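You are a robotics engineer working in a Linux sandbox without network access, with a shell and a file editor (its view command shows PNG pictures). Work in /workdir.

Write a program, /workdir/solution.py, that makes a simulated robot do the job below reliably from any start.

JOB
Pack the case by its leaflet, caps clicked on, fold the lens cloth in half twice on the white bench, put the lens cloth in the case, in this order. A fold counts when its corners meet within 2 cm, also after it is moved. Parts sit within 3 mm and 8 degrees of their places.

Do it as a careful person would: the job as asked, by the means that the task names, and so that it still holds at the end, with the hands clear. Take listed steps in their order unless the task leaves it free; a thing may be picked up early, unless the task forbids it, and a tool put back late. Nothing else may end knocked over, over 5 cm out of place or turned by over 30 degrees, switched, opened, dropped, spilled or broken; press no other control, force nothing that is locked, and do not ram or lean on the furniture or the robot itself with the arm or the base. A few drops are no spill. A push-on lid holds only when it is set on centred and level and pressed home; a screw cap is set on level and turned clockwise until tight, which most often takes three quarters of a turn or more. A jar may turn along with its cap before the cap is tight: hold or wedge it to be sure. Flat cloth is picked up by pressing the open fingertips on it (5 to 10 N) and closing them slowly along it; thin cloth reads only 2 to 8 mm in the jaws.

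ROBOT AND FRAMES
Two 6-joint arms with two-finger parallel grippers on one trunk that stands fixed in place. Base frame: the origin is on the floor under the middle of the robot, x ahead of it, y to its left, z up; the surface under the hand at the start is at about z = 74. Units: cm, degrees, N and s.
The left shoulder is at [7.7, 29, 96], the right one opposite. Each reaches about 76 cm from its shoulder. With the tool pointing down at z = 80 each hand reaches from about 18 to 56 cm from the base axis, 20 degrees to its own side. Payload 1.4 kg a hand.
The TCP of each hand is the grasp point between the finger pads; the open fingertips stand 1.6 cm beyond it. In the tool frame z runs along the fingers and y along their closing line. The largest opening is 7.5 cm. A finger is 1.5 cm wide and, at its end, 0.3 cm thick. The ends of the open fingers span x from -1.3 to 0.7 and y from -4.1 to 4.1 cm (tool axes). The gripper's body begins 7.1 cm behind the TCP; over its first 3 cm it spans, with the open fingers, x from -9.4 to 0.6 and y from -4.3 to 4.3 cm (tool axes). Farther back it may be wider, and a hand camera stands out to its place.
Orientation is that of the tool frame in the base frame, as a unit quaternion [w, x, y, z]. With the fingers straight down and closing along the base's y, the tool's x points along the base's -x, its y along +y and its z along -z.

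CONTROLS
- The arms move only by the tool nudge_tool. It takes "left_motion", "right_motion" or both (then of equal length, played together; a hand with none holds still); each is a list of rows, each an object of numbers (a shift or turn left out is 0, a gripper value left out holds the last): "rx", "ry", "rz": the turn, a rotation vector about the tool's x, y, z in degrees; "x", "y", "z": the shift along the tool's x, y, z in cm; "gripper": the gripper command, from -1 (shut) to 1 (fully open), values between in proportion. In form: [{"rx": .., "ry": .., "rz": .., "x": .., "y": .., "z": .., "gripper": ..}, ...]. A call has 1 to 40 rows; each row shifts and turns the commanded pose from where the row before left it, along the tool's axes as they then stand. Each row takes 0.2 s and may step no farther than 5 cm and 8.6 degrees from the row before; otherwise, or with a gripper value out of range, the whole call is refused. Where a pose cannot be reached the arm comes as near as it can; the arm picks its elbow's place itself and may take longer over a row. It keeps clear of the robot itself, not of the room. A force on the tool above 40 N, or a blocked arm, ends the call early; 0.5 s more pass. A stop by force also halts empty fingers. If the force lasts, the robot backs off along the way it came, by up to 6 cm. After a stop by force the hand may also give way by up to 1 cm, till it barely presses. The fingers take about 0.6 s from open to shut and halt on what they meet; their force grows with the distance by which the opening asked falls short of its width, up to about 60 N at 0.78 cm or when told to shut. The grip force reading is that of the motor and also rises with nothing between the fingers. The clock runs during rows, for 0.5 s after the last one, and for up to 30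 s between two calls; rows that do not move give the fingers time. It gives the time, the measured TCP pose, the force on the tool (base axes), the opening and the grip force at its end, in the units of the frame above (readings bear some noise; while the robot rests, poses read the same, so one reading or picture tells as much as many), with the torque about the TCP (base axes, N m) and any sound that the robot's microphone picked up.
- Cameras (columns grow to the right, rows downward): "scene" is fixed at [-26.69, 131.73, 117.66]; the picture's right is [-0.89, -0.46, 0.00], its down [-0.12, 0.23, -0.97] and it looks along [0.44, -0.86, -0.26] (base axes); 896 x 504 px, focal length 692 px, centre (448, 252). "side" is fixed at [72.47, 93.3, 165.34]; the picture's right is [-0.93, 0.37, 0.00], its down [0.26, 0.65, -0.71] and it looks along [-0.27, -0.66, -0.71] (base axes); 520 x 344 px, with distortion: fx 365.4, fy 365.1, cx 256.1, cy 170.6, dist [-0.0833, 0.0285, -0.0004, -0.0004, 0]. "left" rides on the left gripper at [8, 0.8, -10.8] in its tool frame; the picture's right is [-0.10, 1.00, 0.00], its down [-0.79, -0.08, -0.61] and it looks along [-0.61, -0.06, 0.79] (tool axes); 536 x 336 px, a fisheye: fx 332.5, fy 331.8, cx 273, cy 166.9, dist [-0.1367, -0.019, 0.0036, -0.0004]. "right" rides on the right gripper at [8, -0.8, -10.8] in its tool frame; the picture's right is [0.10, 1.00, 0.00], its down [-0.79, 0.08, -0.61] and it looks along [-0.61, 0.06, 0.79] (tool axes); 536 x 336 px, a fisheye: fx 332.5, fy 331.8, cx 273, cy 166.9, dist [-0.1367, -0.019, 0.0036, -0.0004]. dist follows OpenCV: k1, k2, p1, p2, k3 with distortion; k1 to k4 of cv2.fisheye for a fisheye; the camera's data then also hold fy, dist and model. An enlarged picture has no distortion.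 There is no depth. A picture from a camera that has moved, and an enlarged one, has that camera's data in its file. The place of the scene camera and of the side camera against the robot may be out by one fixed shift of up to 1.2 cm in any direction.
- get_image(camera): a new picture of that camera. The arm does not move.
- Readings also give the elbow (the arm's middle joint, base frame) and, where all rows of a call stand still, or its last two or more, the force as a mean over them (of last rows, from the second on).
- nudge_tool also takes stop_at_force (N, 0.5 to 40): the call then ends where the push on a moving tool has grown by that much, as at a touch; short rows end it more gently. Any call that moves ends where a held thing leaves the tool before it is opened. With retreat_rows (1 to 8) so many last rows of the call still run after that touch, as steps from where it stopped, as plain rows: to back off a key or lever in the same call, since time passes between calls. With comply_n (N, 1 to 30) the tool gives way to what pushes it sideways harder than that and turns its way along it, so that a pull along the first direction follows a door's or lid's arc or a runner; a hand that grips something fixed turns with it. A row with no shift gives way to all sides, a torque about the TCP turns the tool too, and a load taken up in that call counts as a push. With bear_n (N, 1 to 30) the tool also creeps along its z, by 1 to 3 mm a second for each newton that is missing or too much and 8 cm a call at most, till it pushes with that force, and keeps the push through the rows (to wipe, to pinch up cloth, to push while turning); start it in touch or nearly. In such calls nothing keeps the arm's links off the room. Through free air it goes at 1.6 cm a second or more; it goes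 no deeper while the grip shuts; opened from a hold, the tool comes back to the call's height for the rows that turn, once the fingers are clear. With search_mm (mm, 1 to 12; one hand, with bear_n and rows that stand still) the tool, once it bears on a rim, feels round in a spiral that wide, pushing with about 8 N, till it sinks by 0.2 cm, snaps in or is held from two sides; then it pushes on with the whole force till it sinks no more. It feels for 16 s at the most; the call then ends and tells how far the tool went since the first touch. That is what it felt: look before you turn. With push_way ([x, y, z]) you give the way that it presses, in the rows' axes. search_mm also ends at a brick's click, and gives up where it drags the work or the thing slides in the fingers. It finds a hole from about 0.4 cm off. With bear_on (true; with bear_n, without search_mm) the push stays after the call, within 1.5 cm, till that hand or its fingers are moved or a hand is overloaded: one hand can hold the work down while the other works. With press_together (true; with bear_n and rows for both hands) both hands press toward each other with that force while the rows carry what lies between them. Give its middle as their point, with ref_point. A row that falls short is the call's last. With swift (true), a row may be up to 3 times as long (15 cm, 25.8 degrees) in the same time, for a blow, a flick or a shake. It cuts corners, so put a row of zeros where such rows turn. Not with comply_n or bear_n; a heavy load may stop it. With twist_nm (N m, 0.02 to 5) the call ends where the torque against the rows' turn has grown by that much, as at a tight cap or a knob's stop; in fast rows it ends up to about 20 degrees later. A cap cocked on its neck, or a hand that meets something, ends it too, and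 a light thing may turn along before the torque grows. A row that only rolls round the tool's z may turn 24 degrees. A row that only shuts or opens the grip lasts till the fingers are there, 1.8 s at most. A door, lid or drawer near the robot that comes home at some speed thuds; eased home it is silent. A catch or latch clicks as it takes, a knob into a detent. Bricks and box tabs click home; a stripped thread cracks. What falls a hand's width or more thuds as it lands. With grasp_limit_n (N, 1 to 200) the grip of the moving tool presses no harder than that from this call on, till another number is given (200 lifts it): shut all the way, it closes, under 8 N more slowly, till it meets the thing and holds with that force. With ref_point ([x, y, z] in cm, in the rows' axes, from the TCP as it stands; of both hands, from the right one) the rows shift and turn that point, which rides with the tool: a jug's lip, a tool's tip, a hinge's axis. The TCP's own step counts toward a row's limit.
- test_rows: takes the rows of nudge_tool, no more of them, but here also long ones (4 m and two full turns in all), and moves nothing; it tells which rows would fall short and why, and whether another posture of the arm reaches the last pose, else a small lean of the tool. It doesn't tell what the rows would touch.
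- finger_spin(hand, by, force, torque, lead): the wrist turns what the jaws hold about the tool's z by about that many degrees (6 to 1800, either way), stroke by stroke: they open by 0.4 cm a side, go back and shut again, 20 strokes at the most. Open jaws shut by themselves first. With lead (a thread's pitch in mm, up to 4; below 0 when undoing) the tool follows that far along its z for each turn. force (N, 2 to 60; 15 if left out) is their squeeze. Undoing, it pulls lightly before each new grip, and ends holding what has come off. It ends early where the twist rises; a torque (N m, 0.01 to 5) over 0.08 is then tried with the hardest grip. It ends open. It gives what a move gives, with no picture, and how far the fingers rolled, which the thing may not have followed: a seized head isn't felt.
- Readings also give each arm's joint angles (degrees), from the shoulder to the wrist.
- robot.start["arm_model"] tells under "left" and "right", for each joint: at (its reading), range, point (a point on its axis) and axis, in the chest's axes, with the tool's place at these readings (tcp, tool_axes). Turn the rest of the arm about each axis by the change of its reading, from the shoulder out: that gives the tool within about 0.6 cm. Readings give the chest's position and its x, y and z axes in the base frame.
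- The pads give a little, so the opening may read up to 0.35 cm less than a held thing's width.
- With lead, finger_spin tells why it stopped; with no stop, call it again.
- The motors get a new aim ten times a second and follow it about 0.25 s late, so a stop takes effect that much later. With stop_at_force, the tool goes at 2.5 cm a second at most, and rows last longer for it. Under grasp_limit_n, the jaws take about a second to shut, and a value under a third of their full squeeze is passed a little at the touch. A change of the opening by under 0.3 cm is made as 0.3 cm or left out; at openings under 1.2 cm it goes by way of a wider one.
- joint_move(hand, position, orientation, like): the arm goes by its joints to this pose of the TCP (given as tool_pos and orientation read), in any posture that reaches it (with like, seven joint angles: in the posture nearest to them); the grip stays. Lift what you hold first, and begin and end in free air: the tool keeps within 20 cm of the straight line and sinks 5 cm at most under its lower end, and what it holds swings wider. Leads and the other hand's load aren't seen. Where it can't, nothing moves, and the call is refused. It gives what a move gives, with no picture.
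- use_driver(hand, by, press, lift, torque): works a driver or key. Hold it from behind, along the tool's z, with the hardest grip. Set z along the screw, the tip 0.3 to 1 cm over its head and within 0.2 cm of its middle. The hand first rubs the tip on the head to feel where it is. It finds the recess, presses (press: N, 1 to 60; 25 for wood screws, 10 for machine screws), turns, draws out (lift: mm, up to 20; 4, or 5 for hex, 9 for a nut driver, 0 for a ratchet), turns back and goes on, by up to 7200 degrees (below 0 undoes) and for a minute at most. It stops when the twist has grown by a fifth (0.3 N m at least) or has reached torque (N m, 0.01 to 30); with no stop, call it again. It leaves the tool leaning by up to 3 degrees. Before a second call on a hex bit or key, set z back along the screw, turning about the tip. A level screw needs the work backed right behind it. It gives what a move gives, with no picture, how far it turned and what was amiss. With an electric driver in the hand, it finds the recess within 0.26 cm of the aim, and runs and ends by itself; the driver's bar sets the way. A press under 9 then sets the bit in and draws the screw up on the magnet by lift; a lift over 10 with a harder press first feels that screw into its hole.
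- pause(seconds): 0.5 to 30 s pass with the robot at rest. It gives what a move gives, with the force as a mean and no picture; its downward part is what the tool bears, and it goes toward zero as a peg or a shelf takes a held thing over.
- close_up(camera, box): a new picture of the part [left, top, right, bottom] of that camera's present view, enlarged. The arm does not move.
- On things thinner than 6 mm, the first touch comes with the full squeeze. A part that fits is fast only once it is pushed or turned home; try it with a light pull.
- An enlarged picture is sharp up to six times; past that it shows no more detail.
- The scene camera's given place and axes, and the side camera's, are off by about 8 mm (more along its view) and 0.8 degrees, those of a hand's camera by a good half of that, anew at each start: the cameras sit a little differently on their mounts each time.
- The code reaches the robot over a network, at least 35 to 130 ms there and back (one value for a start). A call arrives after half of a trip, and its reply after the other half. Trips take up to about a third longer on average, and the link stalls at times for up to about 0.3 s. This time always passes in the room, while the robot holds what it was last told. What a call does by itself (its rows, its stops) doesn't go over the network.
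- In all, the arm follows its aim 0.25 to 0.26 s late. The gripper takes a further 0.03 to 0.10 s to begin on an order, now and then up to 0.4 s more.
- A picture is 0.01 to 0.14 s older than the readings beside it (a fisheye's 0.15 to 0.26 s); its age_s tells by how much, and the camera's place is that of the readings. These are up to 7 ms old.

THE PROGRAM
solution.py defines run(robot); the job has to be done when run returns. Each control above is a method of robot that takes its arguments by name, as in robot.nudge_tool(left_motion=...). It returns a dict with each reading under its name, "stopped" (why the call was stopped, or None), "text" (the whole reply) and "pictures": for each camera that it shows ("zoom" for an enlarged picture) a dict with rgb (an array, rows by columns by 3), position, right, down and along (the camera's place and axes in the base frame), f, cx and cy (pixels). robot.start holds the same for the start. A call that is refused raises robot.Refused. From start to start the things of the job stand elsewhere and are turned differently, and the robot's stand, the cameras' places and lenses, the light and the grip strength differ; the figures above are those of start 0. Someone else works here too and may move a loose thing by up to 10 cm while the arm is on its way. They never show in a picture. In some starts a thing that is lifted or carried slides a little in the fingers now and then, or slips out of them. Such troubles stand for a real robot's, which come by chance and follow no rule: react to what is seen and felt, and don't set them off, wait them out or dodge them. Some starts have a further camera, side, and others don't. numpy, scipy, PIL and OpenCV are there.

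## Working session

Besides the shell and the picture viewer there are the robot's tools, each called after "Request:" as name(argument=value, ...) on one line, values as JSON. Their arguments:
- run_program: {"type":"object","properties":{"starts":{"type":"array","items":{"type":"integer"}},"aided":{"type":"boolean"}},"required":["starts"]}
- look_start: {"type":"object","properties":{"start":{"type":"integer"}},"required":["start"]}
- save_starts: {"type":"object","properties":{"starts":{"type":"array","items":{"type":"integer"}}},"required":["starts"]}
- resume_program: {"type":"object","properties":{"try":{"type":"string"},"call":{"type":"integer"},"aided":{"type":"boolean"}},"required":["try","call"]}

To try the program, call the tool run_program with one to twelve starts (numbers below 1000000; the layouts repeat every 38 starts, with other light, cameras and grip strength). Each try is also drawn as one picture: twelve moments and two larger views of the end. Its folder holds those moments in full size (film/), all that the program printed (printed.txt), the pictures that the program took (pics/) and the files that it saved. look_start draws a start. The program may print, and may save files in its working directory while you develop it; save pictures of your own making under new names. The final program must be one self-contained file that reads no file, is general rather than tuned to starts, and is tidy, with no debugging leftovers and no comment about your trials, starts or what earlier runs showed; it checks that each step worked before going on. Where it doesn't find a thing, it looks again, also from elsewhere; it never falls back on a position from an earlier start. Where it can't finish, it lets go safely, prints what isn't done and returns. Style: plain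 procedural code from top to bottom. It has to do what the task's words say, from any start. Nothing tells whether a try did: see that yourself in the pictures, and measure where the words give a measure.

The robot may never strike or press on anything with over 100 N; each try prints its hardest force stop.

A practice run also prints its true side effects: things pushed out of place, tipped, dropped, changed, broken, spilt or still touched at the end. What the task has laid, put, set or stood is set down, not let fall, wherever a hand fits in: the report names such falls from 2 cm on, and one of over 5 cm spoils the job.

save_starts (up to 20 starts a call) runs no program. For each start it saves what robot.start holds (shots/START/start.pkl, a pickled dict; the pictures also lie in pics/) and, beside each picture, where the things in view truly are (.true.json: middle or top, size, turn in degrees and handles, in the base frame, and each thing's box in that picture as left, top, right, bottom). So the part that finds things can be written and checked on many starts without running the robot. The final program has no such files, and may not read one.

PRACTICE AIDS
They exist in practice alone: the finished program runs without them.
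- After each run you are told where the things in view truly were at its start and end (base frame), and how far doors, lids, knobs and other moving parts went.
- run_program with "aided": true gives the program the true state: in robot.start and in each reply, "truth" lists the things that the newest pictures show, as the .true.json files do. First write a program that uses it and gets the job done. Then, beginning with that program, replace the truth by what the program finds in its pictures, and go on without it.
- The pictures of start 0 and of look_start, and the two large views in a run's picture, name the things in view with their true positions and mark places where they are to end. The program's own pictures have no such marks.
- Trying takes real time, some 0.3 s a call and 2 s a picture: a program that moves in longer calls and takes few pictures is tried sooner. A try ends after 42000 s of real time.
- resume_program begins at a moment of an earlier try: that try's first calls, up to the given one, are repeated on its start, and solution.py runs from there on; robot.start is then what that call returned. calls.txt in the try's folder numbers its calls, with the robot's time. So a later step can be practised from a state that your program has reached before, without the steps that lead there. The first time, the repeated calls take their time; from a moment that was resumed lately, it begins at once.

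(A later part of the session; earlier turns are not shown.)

View /workdir/v/a.png

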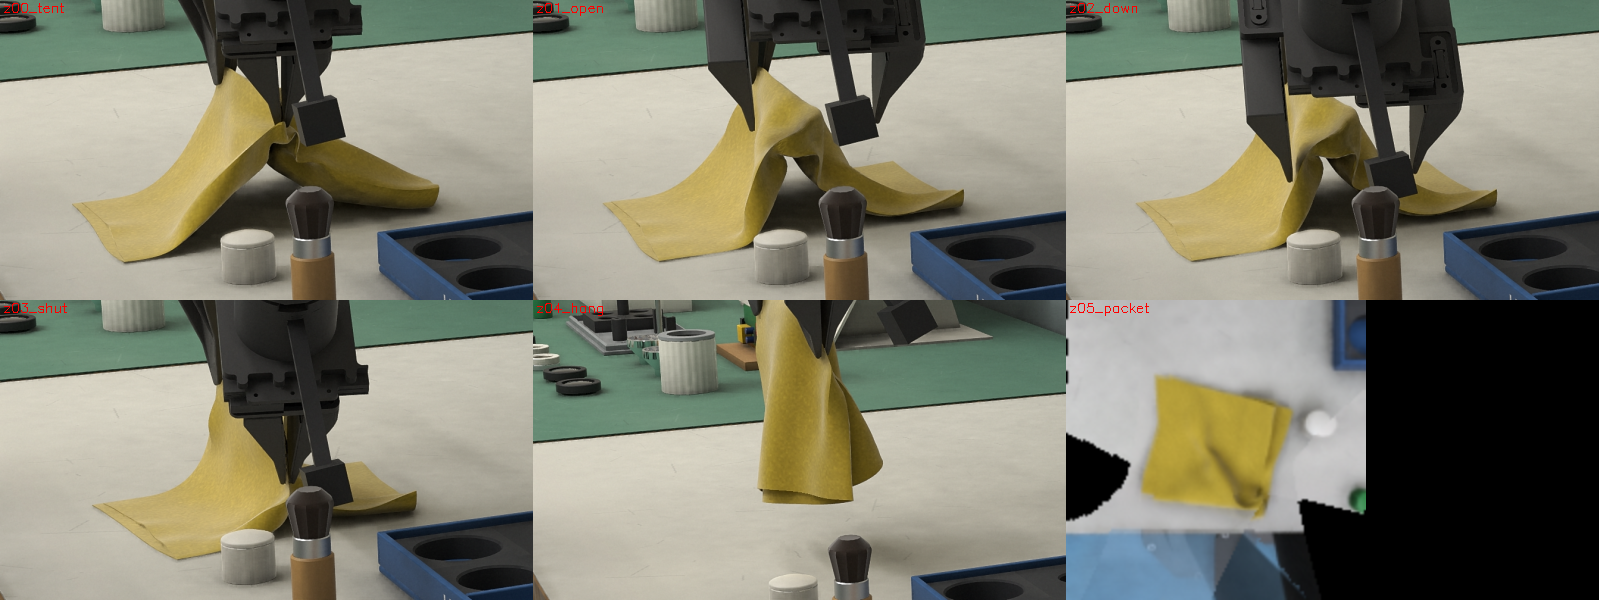

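```bash
cd /workdir/dev; ls -la; wc -l p*.py; cat p8.py
```

```text
total 1540
drwxr-xr-x 2 agent agent   4096 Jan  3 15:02 .
drwxr-xr-x 9 agent agent   4096 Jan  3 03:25 ..
-rwxr-xr-x 1 agent agent    121 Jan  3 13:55 b.sh
-rw-r--r-- 1 agent agent    786 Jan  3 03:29 c0.py
-rw-r--r-- 1 agent agent 574866 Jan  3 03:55 cal.pkl
-rw-r--r-- 1 agent agent    573 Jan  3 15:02 cn.py
-rw-r--r-- 1 agent agent   1614 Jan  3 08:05 cx.py
-rw-r--r-- 1 agent agent   2562 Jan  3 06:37 dbg.py
-rw-r--r-- 1 agent agent   2464 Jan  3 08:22 e1.py
-rw-r--r-- 1 agent agent    531 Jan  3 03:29 e2.py
-rw-r--r-- 1 agent agent   1111 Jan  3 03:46 e3.py
-rw-r--r-- 1 agent agent   1118 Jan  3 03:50 e4.py
-rw-r--r-- 1 agent agent    577 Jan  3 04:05 e5.py
-rw-r--r-- 1 agent agent    495 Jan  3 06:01 ed.py
-rw-r--r-- 1 agent agent    768 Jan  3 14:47 fs.py
-rw-r--r-- 1 agent agent    781 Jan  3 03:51 g1.py
-rw-r--r-- 1 agent agent    935 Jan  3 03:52 g2.py
-rw-r--r-- 1 agent agent   1268 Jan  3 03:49 k1.py
-rwxr-xr-x 1 agent agent    141 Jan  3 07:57 last.sh
-rw-r--r-- 1 agent agent   1659 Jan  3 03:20 lay.py
-rw-r--r-- 1 agent agent   4337 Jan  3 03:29 lib0.py
-rw-r--r-- 1 agent agent      0 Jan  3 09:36 log.txt
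-rwxr-xr-x 1 agent agent    105 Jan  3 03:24 mk.sh
-rw-r--r-- 1 agent agent   6273 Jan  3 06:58 mock.py
-rw-r--r-- 1 agent agent    840 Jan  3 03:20 mont.py
-rw-r--r-- 1 agent agent   1850 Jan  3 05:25 off.py
-rw-r--r-- 1 agent agent   8263 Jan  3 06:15 p1.py
-rw-r--r-- 1 agent agent  13352 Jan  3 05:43 p2.py
-rw-r--r-- 1 agent agent  12418 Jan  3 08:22 p3.py
-rw-r--r-- 1 agent agent  13454 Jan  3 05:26 p4.py
-rw-r--r-- 1 agent agent   3947 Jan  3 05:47 p5.py
-rw-r--r-- 1 agent agent   8003 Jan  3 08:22 p6.py
-rw-r--r-- 1 agent agent   6154 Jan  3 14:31 p7.py
-rw-r--r-- 1 agent agent   5245 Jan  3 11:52 p7_v4.py
-rw-r--r-- 1 agent agent  22254 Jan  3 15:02 p8.py
-rw-r--r-- 1 agent agent   9791 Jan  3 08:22 p8_old.py
-rw-r--r-- 1 agent agent  19507 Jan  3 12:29 p8_sfold.py
-rw-r--r-- 1 agent agent  16714 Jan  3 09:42 p8_v2.py
-rw-r--r-- 1 agent agent  16879 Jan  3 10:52 p8_v3.py
-rw-r--r-- 1 agent agent  18987 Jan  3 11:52 p8_v4.py
-rw-r--r-- 1 agent agent     22 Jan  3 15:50 queue.txt
-rw-r--r-- 1 agent agent   1739 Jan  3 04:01 r1.py
-rw-r--r-- 1 agent agent    922 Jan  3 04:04 r2.py
-rw-r--r-- 1 agent agent    440 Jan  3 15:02 rx.py
-rw-r--r-- 1 agent agent  78850 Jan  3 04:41 sight.pkl
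-rw-r--r-- 1 agent agent 213246 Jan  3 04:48 sight2.pkl
-rw-r--r-- 1 agent agent    636 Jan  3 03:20 summ.py
-rw-r--r-- 1 agent agent    990 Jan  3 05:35 sv.py
-rw-r--r-- 1 agent agent    717 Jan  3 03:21 t1.py
-rw-r--r-- 1 agent agent    454 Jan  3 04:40 t10.py
-rw-r--r-- 1 agent agent    970 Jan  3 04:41 t11.py
-rw-r--r-- 1 agent agent    476 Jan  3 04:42 t12.py
-rw-r--r-- 1 agent agent   1155 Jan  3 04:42 t13.py
-rw-r--r-- 1 agent agent    843 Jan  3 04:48 t14.py
-rw-r--r-- 1 agent agent   1561 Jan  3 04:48 t15.py
-rw-r--r-- 1 agent agent    698 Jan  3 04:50 t16.py
-rw-r--r-- 1 agent agent   1982 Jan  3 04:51 t17.py
-rw-r--r-- 1 agent agent   1390 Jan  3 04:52 t18.py
-rw-r--r-- 1 agent agent    628 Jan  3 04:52 t19.py
-rw-r--r-- 1 agent agent    820 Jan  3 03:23 t2.py
-rw-r--r-- 1 agent agent    788 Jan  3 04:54 t20.py
-rw-r--r-- 1 agent agent   1296 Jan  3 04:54 t21.py
-rw-r--r-- 1 agent agent   1448 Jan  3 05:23 t22.py
-rw-r--r-- 1 agent agent   1255 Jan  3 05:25 t23.py
-rw-r--r-- 1 agent agent    774 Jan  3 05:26 t24.py
-rw-r--r-- 1 agent agent   1156 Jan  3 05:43 t25.py
-rw-r--r-- 1 agent agent    382 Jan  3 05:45 t26.py
-rw-r--r-- 1 agent agent   4301 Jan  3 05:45 t27.py
-rw-r--r-- 1 agent agent    497 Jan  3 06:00 t28.py
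-rw-r--r-- 1 agent agent   1181 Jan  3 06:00 t29.py
-rw-r--r-- 1 agent agent    690 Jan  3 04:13 t3.py
-rw-r--r-- 1 agent agent   1011 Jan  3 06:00 t30.py
-rw-r--r-- 1 agent agent   1111 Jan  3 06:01 t31.py
-rw-r--r-- 1 agent agent    487 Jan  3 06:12 t32.py
-rw-r--r-- 1 agent agent    638 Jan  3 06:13 t33.py
-rw-r--r-- 1 agent agent   1144 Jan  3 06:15 t34.py
-rw-r--r-- 1 agent agent   1172 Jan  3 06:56 t35.py
-rw-r--r-- 1 agent agent   1367 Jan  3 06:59 t36.py
-rw-r--r-- 1 agent agent    804 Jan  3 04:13 t4.py
-rw-r--r-- 1 agent agent   1399 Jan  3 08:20 t40.py
-rw-r--r-- 1 agent agent   1094 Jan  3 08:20 t41.py
-rw-r--r-- 1 agent agent   1220 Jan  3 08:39 t42.py
-rw-r--r-- 1 agent agent   1609 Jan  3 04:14 t5.py
-rw-r--r-- 1 agent agent   1297 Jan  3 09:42 t50.py
-rw-r--r-- 1 agent agent    904 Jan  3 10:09 t51.py
-rw-r--r-- 1 agent agent    888 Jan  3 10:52 t52.py
-rw-r--r-- 1 agent agent   1153 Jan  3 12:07 t53.py
-rw-r--r-- 1 agent agent   1126 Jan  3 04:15 t6.py
-rw-r--r-- 1 agent agent    515 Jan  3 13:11 t60.py
-rw-r--r-- 1 agent agent   2035 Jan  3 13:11 t61.py
-rw-r--r-- 1 agent agent    594 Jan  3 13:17 t62.py
-rw-r--r-- 1 agent agent    379 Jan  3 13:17 t63.py
-rw-r--r-- 1 agent agent   1302 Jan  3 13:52 t64.py
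-rw-r--r-- 1 agent agent    237 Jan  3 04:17 t7.py
-rw-r--r-- 1 agent agent    424 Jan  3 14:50 t70.py
-rw-r--r-- 1 agent agent   1383 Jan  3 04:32 t8.py
-rw-r--r-- 1 agent agent    610 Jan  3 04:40 t9.py
-rw-r--r-- 1 agent agent   1500 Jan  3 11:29 tv.py
-rw-r--r-- 1 agent agent   6526 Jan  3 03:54 vis0.py
-rw-r--r-- 1 agent agent    679 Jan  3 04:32 x1.py
-rw-r--r-- 1 agent agent   2336 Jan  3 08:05 x10.py
-rw-r--r-- 1 agent agent   1453 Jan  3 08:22 x11.py
-rw-r--r-- 1 agent agent   5188 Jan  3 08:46 x12.py
-rw-r--r-- 1 agent agent   1472 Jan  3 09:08 x13.py
-rw-r--r-- 1 agent agent   1746 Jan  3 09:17 x14.py
-rw-r--r-- 1 agent agent   1231 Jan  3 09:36 x15.py
-rw-r--r-- 1 agent agent   2145 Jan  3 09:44 x16.py
-rw-r--r-- 1 agent agent    849 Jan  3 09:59 x17.py
-rw-r--r-- 1 agent agent   1565 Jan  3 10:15 x18.py
-rw-r--r-- 1 agent agent   1252 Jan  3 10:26 x19.py
-rw-r--r-- 1 agent agent   1667 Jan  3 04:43 x2.py
-rw-r--r-- 1 agent agent   1519 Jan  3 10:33 x20.py
-rw-r--r-- 1 agent agent    984 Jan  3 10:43 x21.py
-rw-r--r-- 1 agent agent   1067 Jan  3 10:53 x22.py
-rw-r--r-- 1 agent agent   1565 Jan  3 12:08 x23.py
-rw-r--r-- 1 agent agent   4822 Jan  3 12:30 x24.py
-rw-r--r-- 1 agent agent   1643 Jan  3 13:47 x25.py
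-rw-r--r-- 1 agent agent    853 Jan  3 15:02 x26.py
-rw-r--r-- 1 agent agent   1932 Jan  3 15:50 x27.py
-rw-r--r-- 1 agent agent    733 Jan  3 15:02 x28.py
-rw-r--r-- 1 agent agent    883 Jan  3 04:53 x3.py
-rw-r--r-- 1 agent agent    510 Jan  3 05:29 x4.py
-rw-r--r-- 1 agent agent    958 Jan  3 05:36 x5.py
-rw-r--r-- 1 agent agent    793 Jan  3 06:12 x6.py
-rw-r--r-- 1 agent agent   2419 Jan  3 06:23 x7.py
-rw-r--r-- 1 agent agent   2769 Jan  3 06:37 x8.py
-rw-r--r-- 1 agent agent   1204 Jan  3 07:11 x9.py
-rw-r--r-- 1 agent agent   1413 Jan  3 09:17 y0.py
-rw-r--r-- 1 agent agent   1100 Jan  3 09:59 y1.py
-rw-r--r-- 1 agent agent   1158 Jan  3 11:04 y2.py
-rw-r--r-- 1 agent agent   1725 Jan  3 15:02 y3.py
-rw-r--r-- 1 agent agent    810 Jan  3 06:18 zv.py
   189 p1.py
   244 p2.py
   256 p3.py
   260 p4.py
    70 p5.py
   185 p6.py
   128 p7.py
   114 p7_v4.py
   407 p8.py
   180 p8_old.py
   366 p8_sfold.py
   313 p8_v2.py
   318 p8_v3.py
   352 p8_v4.py
  3382 total
# ---------------------------------------------------------------- handling the cloth

TIP = shift(.7, 0, 1.6)     # the corner of the fingertips that meets the bench
INSET = 1.2                 # how far from the cloth's side the fingertips pinch
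LEANS = np.array([(turn, pitch, roll) for turn in range(-36, 37, 12) for pitch in range(-15, 46, 10)
                  for roll in range(-45, 61, 15)], float)
UPRIGHT = LEANS[(LEANS[:, 2] == 0) & (LEANS[:, 1] > 0)]
# For each fold and hand: how far from the edge it pinches, how far past the middle, and its roll in laying down.
FOLDS = [dict(side=1, left=(1.2, -.4, 0), right=(1.2, .1, 45)), dict(side=-1, left=(.9, .25, 30), right=(.3, .25, -30))]
GIRTH = np.array([8, 8, 8, 8, 6, 5, 4.5, 4.5, 4.5, 4.5])    # radii of an arm, from the shoulder to the hand
GAPE = [4.2]
OPT = dict(crease=.7, upper=.65, slack=.3)
STRICT = (10, 30, 12)       # leeway of the lean in laying down
NO_WAY = 50                 # the cost of what cannot be done
# Ways of the fingertips: distance to the side on which the cloth comes to lie, and height.
HOVER = np.array([(0, 0), (0, 7)])
LIFT = np.array([(0, 0), (0, 15.5)])
LAY = np.array([(20, 14.5), (19, 12.2), (14, 10.3), (9, 7), (5, 3.5), (0, 1.2)])


def leaning(points, yaw, leans):
    """Tool poses with the fingertips at the points, for each lean (turn, pitch and roll) from the yaw."""
    turn, pitch, roll = np.reshape(leans, (-1, 3)).T
    R = Rotation.from_euler('ZXY', np.c_[yaw + turn, roll, 180 - pitch], degrees=True).as_matrix()
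    poses = np.tile(np.eye(4), np.shape(points)[:-1] + (len(R), 1, 1))
    poses[..., :3, :3], poses[..., :3, 3] = R, np.asarray(points)[..., None, :] - R @ TIP[:3, 3]
    return poses


def way_points(places, line, side, way):
    """The points of a way that ends at each of the places; side is 1 on the left of the line and -1 on its right."""
    xy = np.reshape(places, (-1, 1, 2)) + side * way[:, :1] * direction(line + 90)
    return np.dstack([xy, np.broadcast_to(BENCH + way[:, 1], xy.shape[:2])])


def lean_costs(hand, points, yaw, leans, liked=(0, 15, 0), fence=(0, np.inf), leeway=(25, 50, 45)):
    """What each lean costs at each point; much if out of reach, in the way of things, or beyond the fence.

    The fence keeps the hands apart. It is given by its bearing and its distance from the fingertips.
    """
    hull = hand_points(5)[::2] - TIP[:3, 3]
    cloud = hull[hull[:, 2] < -3] @ leaning(np.zeros(3), yaw, leans)[:, :3, :3].transpose(0, 2, 1)
    room = joint_room(hand, leaning(points, yaw, leans))
    free = (room > -8) & ((cloud[..., :2] @ direction(fence[0])).max(1) < fence[1])
    index = np.nonzero(free)
    cloud = points[index[:-1]][:, None] + cloud[index[-1]]
    free[index] = (on_map(W['floor'], cloud) < cloud[..., 2] - 1).all(1)
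    return (3 * np.exp(-np.maximum(room, -8) / 3) + NO_WAY * (room < 0) + 9 * NO_WAY * ~free
            + (((leans - liked) / leeway) ** 2).sum(1))


def line_ends(middles, line, span):
    """Place, yaw and fence of each hand on a line: far apart both face along it, close together they face each other."""
    left, right = (middles + s * span / 2 * direction(line) for s in (1, -1))
    if span > 20:
        return {'right': (right, line, (line, 7.5)), 'left': (left, line, (line + 180, span - 9))}
    return {'right': (right, line, (line, 3.5)), 'left': (left, line + 180, (line + 180, 5.7))}


def skeleton(hand, poses):
    """Middles of balls, with the radii in GIRTH, that fill the arm at each of the poses."""
    q = np.radians(joints_for(hand, poses))
    out = np.c_[direction(-SIDE[hand] * np.degrees(q[:, 0])), np.zeros(len(q))]
    angles = np.c_[q[:, 1], q[:, 1] + q[:, 2] - np.pi / 2, q[:, 1] + q[:, 2]][:, [0, 0, 0, 1, 2, 2, 2, 2], None]
    links = np.array([8.8, 8.8, 8.8, 6, 6.1, 6.1, 6.1, 6.1])[:, None] * (np.sin(angles) * out[:, None] + np.cos(angles) * [0, 0, 1])
    arm = [6, 30 * SIDE[hand], 96] + 2 * out[:, None] + np.cumsum(links, 1)
    return np.hstack([arm, placed_points(poses, np.array([(-4.4, 0, -16.6), (-4.4, 0, -11)]))])


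def lean_pair(point, line, span, liked, leeway=(25, 50, 45)):
    """The cost and the poses of the best leans for both hands around a point, with the arms clear of each other."""
    costs, poses, balls = [], [], []
    for hand, (place, yaw, fence) in line_ends(point[:2], line, span).items():
        cost = lean_costs(hand, np.r_[place, point[2]][None], yaw, LEANS, liked[hand], fence, leeway)[0]
        good = cost.argsort()[:60]
        costs.append(cost[good])
        poses.append(leaning(np.r_[place, point[2]], yaw, LEANS[good]))
        balls.append(skeleton(hand, poses[-1]))
    gaps = (norm(balls[0][:, None, :, None] - balls[1][:, None]) - GIRTH[:, None] - GIRTH).min((2, 3))
    cost = costs[0][:, None] + costs[1] + np.exp(np.minimum(4 - gaps, 6))
    i, j = np.unravel_index(cost.argmin(), cost.shape)
    note(('gap', gaps[i, j]))
    return cost[i, j], {'right': poses[0][i], 'left': poses[1][j]}


def both_cost(middles, line, span, way):
    """For each middle the cost of having both hands upright on the line, at the heights of the way."""
    return sum(lean_costs(hand, way_points(places, line, 1, way), yaw, UPRIGHT, fence=fence).mean(1).min(-1)
               for hand, (places, yaw, fence) in line_ends(middles, line, span).items())


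def lay_cost(end, line, span, how):
    """The cost of drawing the hanging cloth down till the fingertips are around the end."""
    liked = {hand: (0, 20, how[hand][2]) for hand in SIDE}
    first, middle, last = way_points(end, line, how['side'], LAY[[0, 3, -1]])[0]
    return np.mean([lean_pair(first, line, span, liked)[0], lean_pair(middle, line, span, liked)[0],
                    lean_pair(last, line, span, liked, STRICT)[0]])


def free_places(line, width, length, step=2.0):
    """Middles at which such a rectangle lies on the bench, clear of all things."""
    middles = grid_points(np.arange(W['front'] + 6, 62, step), np.arange(-40, 40, step))[:, :2]
    ground = spots((middles[:, None], line, width, length), *grid_points(*[np.linspace(-1, 1, 15)] * 2).T[:2])
    return middles[((on_map(W['floor'], ground) == BENCH) & (ground[..., 0] > W['front'])).all(1)]


def cheapest(options, what):
    """The rest of the option whose first entry, its cost, is the lowest."""
    best = min(options, key=lambda option: option[0], default=[np.inf])
    note(('cost', what, round(best[0], 1)))
    if best[0] > NO_WAY / 3:
        raise Trouble('there is no way to ' + what)
    return best[1:]


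def fingertips(hand):
    return (tool_now(hand) @ TIP)[:3, 3]


def set_all_fingers(hands, widths):
    return send({hand: [joints_for(hand, W['command'][hand])] * len(widths) for hand in hands}, widths)


def bear_down(hand, force):
    for _ in range(3):
        height = fingertips(hand)[2]
        press(hand, TIP, force)
        if height - fingertips(hand)[2] < .6:
            break


def land(hand, down, width, force):
    """Presses the open fingertips on the cloth at the pose."""
    glide(hand, shift(z=.8) @ down, 1.5, width)
    settle(hand, shift(z=.8) @ down, within=(.15, .15, .4, .7, .7, 3))
    glide(hand, shift(z=-.2) @ down, .4)
    bear_down(hand, force)


def land_on_edge(hand, down, width, force, outward):
    """Presses the fingertips on the very edge: on the crease, or on the lower layer's hem beside the upper layer."""
    for _ in range(4):
        land(hand, down, width, force)
        tips = fingertips(hand)
        lower, upper = see_layers(close_look(look(hand), tips, 4), tips, outward)
        inward = lower + OPT['crease'] if hand == 'right' else max(upper - OPT['upper'], lower + .45) if upper < lower + 2.2 else lower + .6
        note(('hem', lower, upper, inward))
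        if abs(inward) < .22:
            break
        press(hand, TIP, 0)
        glide(hand, shift(z=2) @ down, 1)
        down = shift(*-inward * direction(outward)) @ down


def pinch(hands, width, force):
    """Closes the fingers along the cloth on which they press; gives the thinnest hold."""
    W['squeeze'].update(dict.fromkeys(hands, 200))
    if not set_all_fingers(hands, np.r_[np.arange(width, 1.25, -.35), 0, 0]):
        for hand in hands:
            press(hand, TIP, force)
        set_all_fingers(hands, [0, 0])
    for hand in hands:
        press(hand, TIP, 0)
    return min(map(opening, hands))


def unpinch(hands, width, force):
    """Opens the fingers, on the cloth with the force so that its ridge is spread flat, and lifts them off."""
    for hand in hands if force else ():
        bear_down(hand, force)
    set_all_fingers(hands, np.r_[np.arange(1.3, width, .4), width, width])
    follow({hand: path_to(tool_now(hand), shift(z=6) @ tool_now(hand), 1.5, least=6)[:6] for hand in hands})


def slide(piece, goal, goal_line):
    """Draws the flat cloth over the bench under both fingertips, till its middle lies at the goal."""
    middle, line, width, length = piece
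    steps = np.linspace(0, 1, 3 + int(max(norm(goal - middle), abs(goal_line - line) / 3) / 1.5))
    frames = np.array([pose(rot([0, 0, line - 90 + k * (goal_line - line)]), [*(middle + k * (goal - middle)), BENCH])
                       for k in steps])
    options = []
    for x, y, _ in grid_points(np.array([-1, 0, 1]) * (length / 2 - 5), np.array([-1, 0, 1]) * (width / 2 - 5.5)):
        way = apply(frames[-1], [x, y, 0]) - apply(frames[0], [x, y, 0])
        lead = unit(way) @ (apply(frames[0], [x, y, 0]) - frames[0][:3, 3])
        for hand in SIDE:
            for yaw in range(-180, 180, 30):
                for pitch in (5, 20, 35):
                    poses = frames @ tool([x, y, 0], yaw, pitch) @ inv(TIP)
                    room, cloud = joint_room(hand, poses).min(), placed_points(poses, hand_points(6)[::2])
                    if room > 2 and (on_map(W['floor'], cloud) < cloud[..., 2] + 1).all():
                        options.append((-norm(way) - lead + pitch / 10 + 20 / room, hand, poses))
    hand, poses = cheapest(options, 'slide the cloth into reach')
    use(hand)
    travel(hand, shift(z=2) @ poses[0], 6)
    settle(hand, shift(z=.6) @ poses[0], within=(.5, .5, .4, .6, .6, 5))
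    follow({hand: [poses[0]] * 8 + list(poses)}, bear_n=3)
    lag = (poses[-1] @ TIP)[:2, 3] - fingertips(hand)[:2]       # the soft wrist stays behind by about as much each time
    follow({hand: path_to(tool_now(hand), shift(*lag) @ poses[-1], least=8)}, bear_n=3)
    glide(hand, shift(z=4) @ tool_now(hand), 1.5)


def bring_near(piece):
    """Slides the flat cloth to where both hands reach the ends of its midline; tells whether that was needed."""
    middle, line, width, length = piece
    now, options = both_cost(middle, line, width - 2 * INSET, HOVER)[0], []
    for goal_line in range(70, 111, 10):
        middles = free_places(goal_line, width - 1, length - 1, 1.5)
        cost = both_cost(middles, goal_line, width - 2 * INSET, HOVER) + norm(middles - middle) / 40
        options += [(c + abs(goal_line - line) / 100, m, goal_line) for c, m in zip(cost, middles)]
    goal, goal_line = cheapest(options + [(now - .8, middle, line)], 'reach the cloth with both hands')
    if goal is not middle:
        slide(piece, goal, goal_line)
    return goal is not middle


# ---------------------------------------------------------------- folding

def pose_to_see(hand, down, places):
    """The pose nearest to a hover over down at which the hand's camera shows most of the ground around the places."""
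    view, wrist = W['open view'][hand], shift(-4.4, 0, -24)
    around = np.vstack([grid_points([x - 1.6, x + 1.6], [y - 1.6, y + 1.6]) for x, y in places])
    options = []
    for tilt, height, _ in grid_points(np.arange(0, 36, 5), np.arange(7, 20)):
        T = shift(z=height) @ down @ wrist @ twist([0, 0, 0, 0, tilt, 0]) @ inv(wrist)
        cloud = apply(T, hand_points(4))
        if (T @ TIP)[2, 3] > BENCH + 5.5 and (cloud[:, 2] > on_map(W['floor'], cloud) + 1.5).all():
            hidden = ~usable(view, project(view, apply(view['tool'] @ inv(T), around)))
            options.append((hidden.sum() + tilt / 25 + height / 15 + np.maximum(1 - joint_room(hand, T), 0), T))
    return cheapest(options, 'look at the cloth')[0]


def aim(hand, place, yaw, lean, outward, inset, corners, bias):
    """Looks down on a place at the cloth's side and gives the pose for a pinch there, midway between two corners.

    outward is the bearing of that side, and each corner is given by its place and the bearing in which it points.
    """
    down, out, along = leaning(np.r_[place, BENCH], yaw, lean)[0], direction(outward), direction(outward + 90)
    travel(hand, pose_to_see(hand, down, [corner[0] for corner in corners]), 4)
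    view = look(hand)
    glide(hand, shift(z=4) @ down)
    seen = [see_corner(view, *corner, 0) for corner in corners]
    edge = see_edge(view, place + inset * out - 2.5 * along, 5 * along, -out)
    first, second = (corner[0] for corner in corners)
    moved = [s - corner[0] for s, corner in zip(seen, corners) if s is not None]
    across = unit(second - first)
    middle = (first + second) / 2 + (np.mean(moved, 0) if moved else 0)
    offset = np.linalg.solve([across, -out], [across @ (middle - place) + bias, edge or 0])
    note(('aim', hand, *seen, edge, offset @ np.c_[across, -out]))
    return shift(*offset) @ down


def move_line(point, line, span, liked, leeway=(25, 50, 45)):
    """Brings the fingertips of both hands together onto a line around a point; tells whether they still hold the cloth."""
    left, right = fingertips('left'), fingertips('right')
    start, start_line, ways = (left + right) / 2, bearing(left - right), {hand: [tool_now(hand)] for hand in SIDE}
    for k in np.linspace(0, 1, 2 + int(max(norm(point - start) / 6, abs(line - start_line) / 15)))[1:]:
        cost, poses = lean_pair(start + k * (point - start), start_line + k * (line - start_line), span, liked, leeway)
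        note(('pair', cost))
        for hand, way in paths_to({hand: way[-1] for hand, way in ways.items()}, poses, 1.5, 4).items():
            ways[hand] += way
    return follow({hand: way[1:] for hand, way in ways.items()}) and min(map(opening, SIDE)) > .06


def plan_strip(piece):
    """Where the fingertips end the first fold, and on what line, so that both hands reach the strip for the second."""
    middle, line, width, length = piece
    options = []
    for goal_line in range(-20, 31, 10):
        middles = free_places(goal_line, width + 1, length / 2 + 3)
        again = both_cost(middles, goal_line + 90, length / 2 - 1.8, HOVER) + norm(middles - middle) / 100
        for i in again.argsort()[:12]:
            end = middles[i] - (length / 4 - 2.3) * direction(goal_line + 90)
            options.append((again[i] + lay_cost(end, goal_line, width - 2 * INSET, FOLDS[0]) + abs(goal_line) / 100, end, goal_line))
    return cheapest(options, 'lay down the folded cloth')


def plan_packet(piece):
    """Where the fingertips end the second fold, and on what line: near the robot, with the crease toward it."""
    middle, line, width, length = piece
    middles, options = free_places(90, width + 3, length / 2 + 10), []
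    ends = middles - [length / 4 + 1.7, 0]
    cost = both_cost(ends, 90, width - 1.8, HOVER) + norm(ends - [W['front'], W['scene']['case'][1, 3]]) / 15
    for i in cost.argsort()[:15]:
        options.append((cost[i] + lay_cost(ends[i], 90, width - 1.8, FOLDS[1]), ends[i], 90))
    return cheapest(options, 'lay down the twice folded cloth')


def fold(piece, how, goal, goal_line):
    """Lifts the cloth by both ends of its midline, so that the halves hang together, and draws it down flat."""
    middle, line, width, length = piece
    side, leans, downs = how['side'], {}, {}
    park('left')
    centre = middle + (how['right'][0] - how['left'][0]) / 2 * direction(line)
    for hand, (place, yaw, fence) in line_ends(centre, line, width - how['right'][0] - how['left'][0]).items():
        leans[hand] = UPRIGHT[lean_costs(hand, way_points(place, 0, 1, HOVER), yaw, UPRIGHT, fence=fence)[0].sum(0).argmin()]
        end = SIDE[hand] if width > 20 else 1
        corners = [(spots(piece, k, end), line + end * 90 - 90 + k * end * -45) for k in (side, -side)]
        downs[hand] = aim(hand, place, yaw, leans[hand], fence[0] + 180, how[hand][0], corners, how[hand][1])
    note(('fold', goal, goal_line, side, *leans.values()))
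    for hand, outward in (('right', line + 180), ('left', line)):
        if width > 20:
            land(hand, downs[hand], GAPE[0], 8)
        else:
            land_on_edge(hand, downs[hand], GAPE[0], 8, outward)
    note('landed')
    if pinch(downs, GAPE[0], 8) < .08:
        raise Trouble('the hands did not get the cloth')
    note('pinched')
    left, right = fingertips('left'), fingertips('right')
    moves = [((left + right) / 2 + [0, 0, LIFT[1, 1]], bearing(left - right))]
    follow(paths_to({hand: tool_now(hand) for hand in SIDE}, {hand: shift(z=3.5) @ tool_now(hand) for hand in SIDE}, 1))
    note('raised')
    rolled = {hand: (0, leans[hand][1], how[hand][2]) for hand in SIDE}
    for k, (point, line) in enumerate(moves + [(point, goal_line) for point in way_points(goal, goal_line, side, LAY)[0]]):
        if not move_line(point, line, norm(left - right) - OPT['slack'], *((leans,) if k < 2 else (rolled,) if k < 5 else (rolled, STRICT))):
            raise Trouble('the cloth slipped from the fingers')
        note('step%d' % (point[2] - BENCH))
    unpinch(SIDE, 3.5, 0)
    note('rel')
    park('right')
    W['active'] = 'left'
    return goal + side * (length / 4 - 2.3) * direction(goal_line + 90), goal_line + 90, length / 2, width


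# ---------------------------------------------------------------- bringing the folded cloth into the case

NIP = 2.5       # how far from the closed corner the fingertips pinch
TRAIL = 10.0    # how far behind the fingertips lies the point about which the dragged cloth turns
LANE = -21.0    # the x, in the case's frame, along which it passes the case


def drag_way(place, course, reach):
    """Points of the fingertips and courses that draw the cloth along the front of the case and slantwise into the bay.

    The cloth's middle is reach behind the fingertips.
    """
    case = W['scene']['case']
    slant = direction(45)
    pivot = apply(inv(case), np.r_[place - TRAIL * direction(course), BENCH])[:2]
    stations = [(LANE, min(pivot[1] - 8, CASE_HALF[1] + 12)), BAY_MIDDLE + LANE * slant / slant[0],
                BAY_MIDDLE - (TRAIL - reach) * slant]
    stations = stations[2 if pivot[1] - pivot[0] < BAY_MIDDLE[1] + 4 else 1 if pivot[1] < CASE_HALF[1] + 14 else 0:]
    pivots, courses = [pivot], [course - bearing(case[:, 0])]
    for station in stations:
        turn = (bearing(station - pivots[-1]) - courses[-1] + 180) % 360 - 180
        swing, run = 1 + int(abs(turn) / 9), 1 + int(norm(station - pivots[-1]) / 2)
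        pivots += [pivots[-1]] * swing + list(np.linspace(pivots[-1], station, run + 1)[1:])
        courses += list(courses[-1] + turn * np.minimum(np.arange(1, swing + run + 1) / swing, 1))
    xy = np.array(pivots) + TRAIL * direction(np.array(courses))
    outside = (abs(xy) - CASE_HALF).max(1)
    heights = np.interp(outside, [4, 8], [CASE_RIM + 1.5, 1.6])
    return apply(case, np.c_[xy, heights]), np.array(courses) + bearing(case[:, 0])


def plan_drag(points, courses):
    """The hand, its pose for the pinch and its poses along as much of the way as is best done with one hold."""
    holds = []
    for hand in SIDE:
        for flip in (0, 180):
            along = np.array([lean_costs(hand, p[None], c + flip, LEANS, (0, 20, 0))[0] for p, c in zip(points, courses)])
            take = np.array([lean_costs(hand, way_points(p[:2], 0, 1, HOVER), c + flip, UPRIGHT, (0, 20, 0))[0].mean(0)
                             for p, c in zip(points, courses)]) + (UPRIGHT[:, 0] / 12) ** 2 + 9 * (points[:, 2:] > BENCH + 2)
            holds.append((hand, flip, along, take))
    rest = np.zeros(len(points))
    for i in range(len(points) - 2, -1, -1):
        options = [(2 + take[i].min() + np.maximum.accumulate(along[i:].min(1))[1:] + rest[i + 1:], hand, flip, along, take)
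                   for hand, flip, along, take in holds]
        cost, hand, flip, along, take = min(options, key=lambda option: option[0].min())
        rest[i] = cost.min()
    cheapest([(rest[0] - 4,)], 'bring the cloth to the case')
    poses = [leaning(p, c + flip, LEANS[k])[0] for p, c, k in zip(points[:cost.argmin() + 2], courses, along.argmin(1))]
    return hand, leaning(np.r_[points[0, :2], BENCH], courses[0] + flip, UPRIGHT[take[0].argmin()])[0], poses


def stow(piece, course):
    """Draws the folded cloth by its closed corner, which points along the course, into the bay."""
    for _ in range(4):
        middle, line, width, length = piece
        reach = np.hypot(width, length) / 2 - NIP
        place = middle + reach * direction(course)
        points, courses = drag_way(place, course, reach)
        hand, down, poses = plan_drag(points, courses)
        note(('drag', hand, place, course, heading(down), len(poses), len(points)))
        use(hand)
        travel(hand, shift(z=7) @ down, 6)
        seen = see_corner(look(hand), place, course, NIP)
        down = down if seen is None else shift(*(seen - place)) @ down
        land(hand, down, 6, 5)
        if pinch([hand], 6, 5) < .1:
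            raise Trouble('the hand did not get the cloth')
        note('nipped')
        way = sum((path_to(A, B, 1.5, 5) for A, B in zip([tool_now(hand)] + poses[1:], poses[1:])), [])
        for i in range(0, len(way), 12):
            if not follow({hand: way[i:i + 12]}) or opening(hand) < .08:
                raise Trouble('the cloth slipped from the fingers')
            note('dragged')
        glide(hand, shift(z=BENCH + 1.2 - fingertips(hand)[2]) @ tool_now(hand), .6)
        course = courses[len(poses) - 1]
        piece = fingertips(hand)[:2] - reach * direction(course), course + 45, width, length
        unpinch([hand], 4.5, 0)
        note('left')
        if len(poses) == len(points):
            return piece
        piece = rectangle(see_cloth(hand, piece)[0], course + 45)
        course = piece[1] - 45
```

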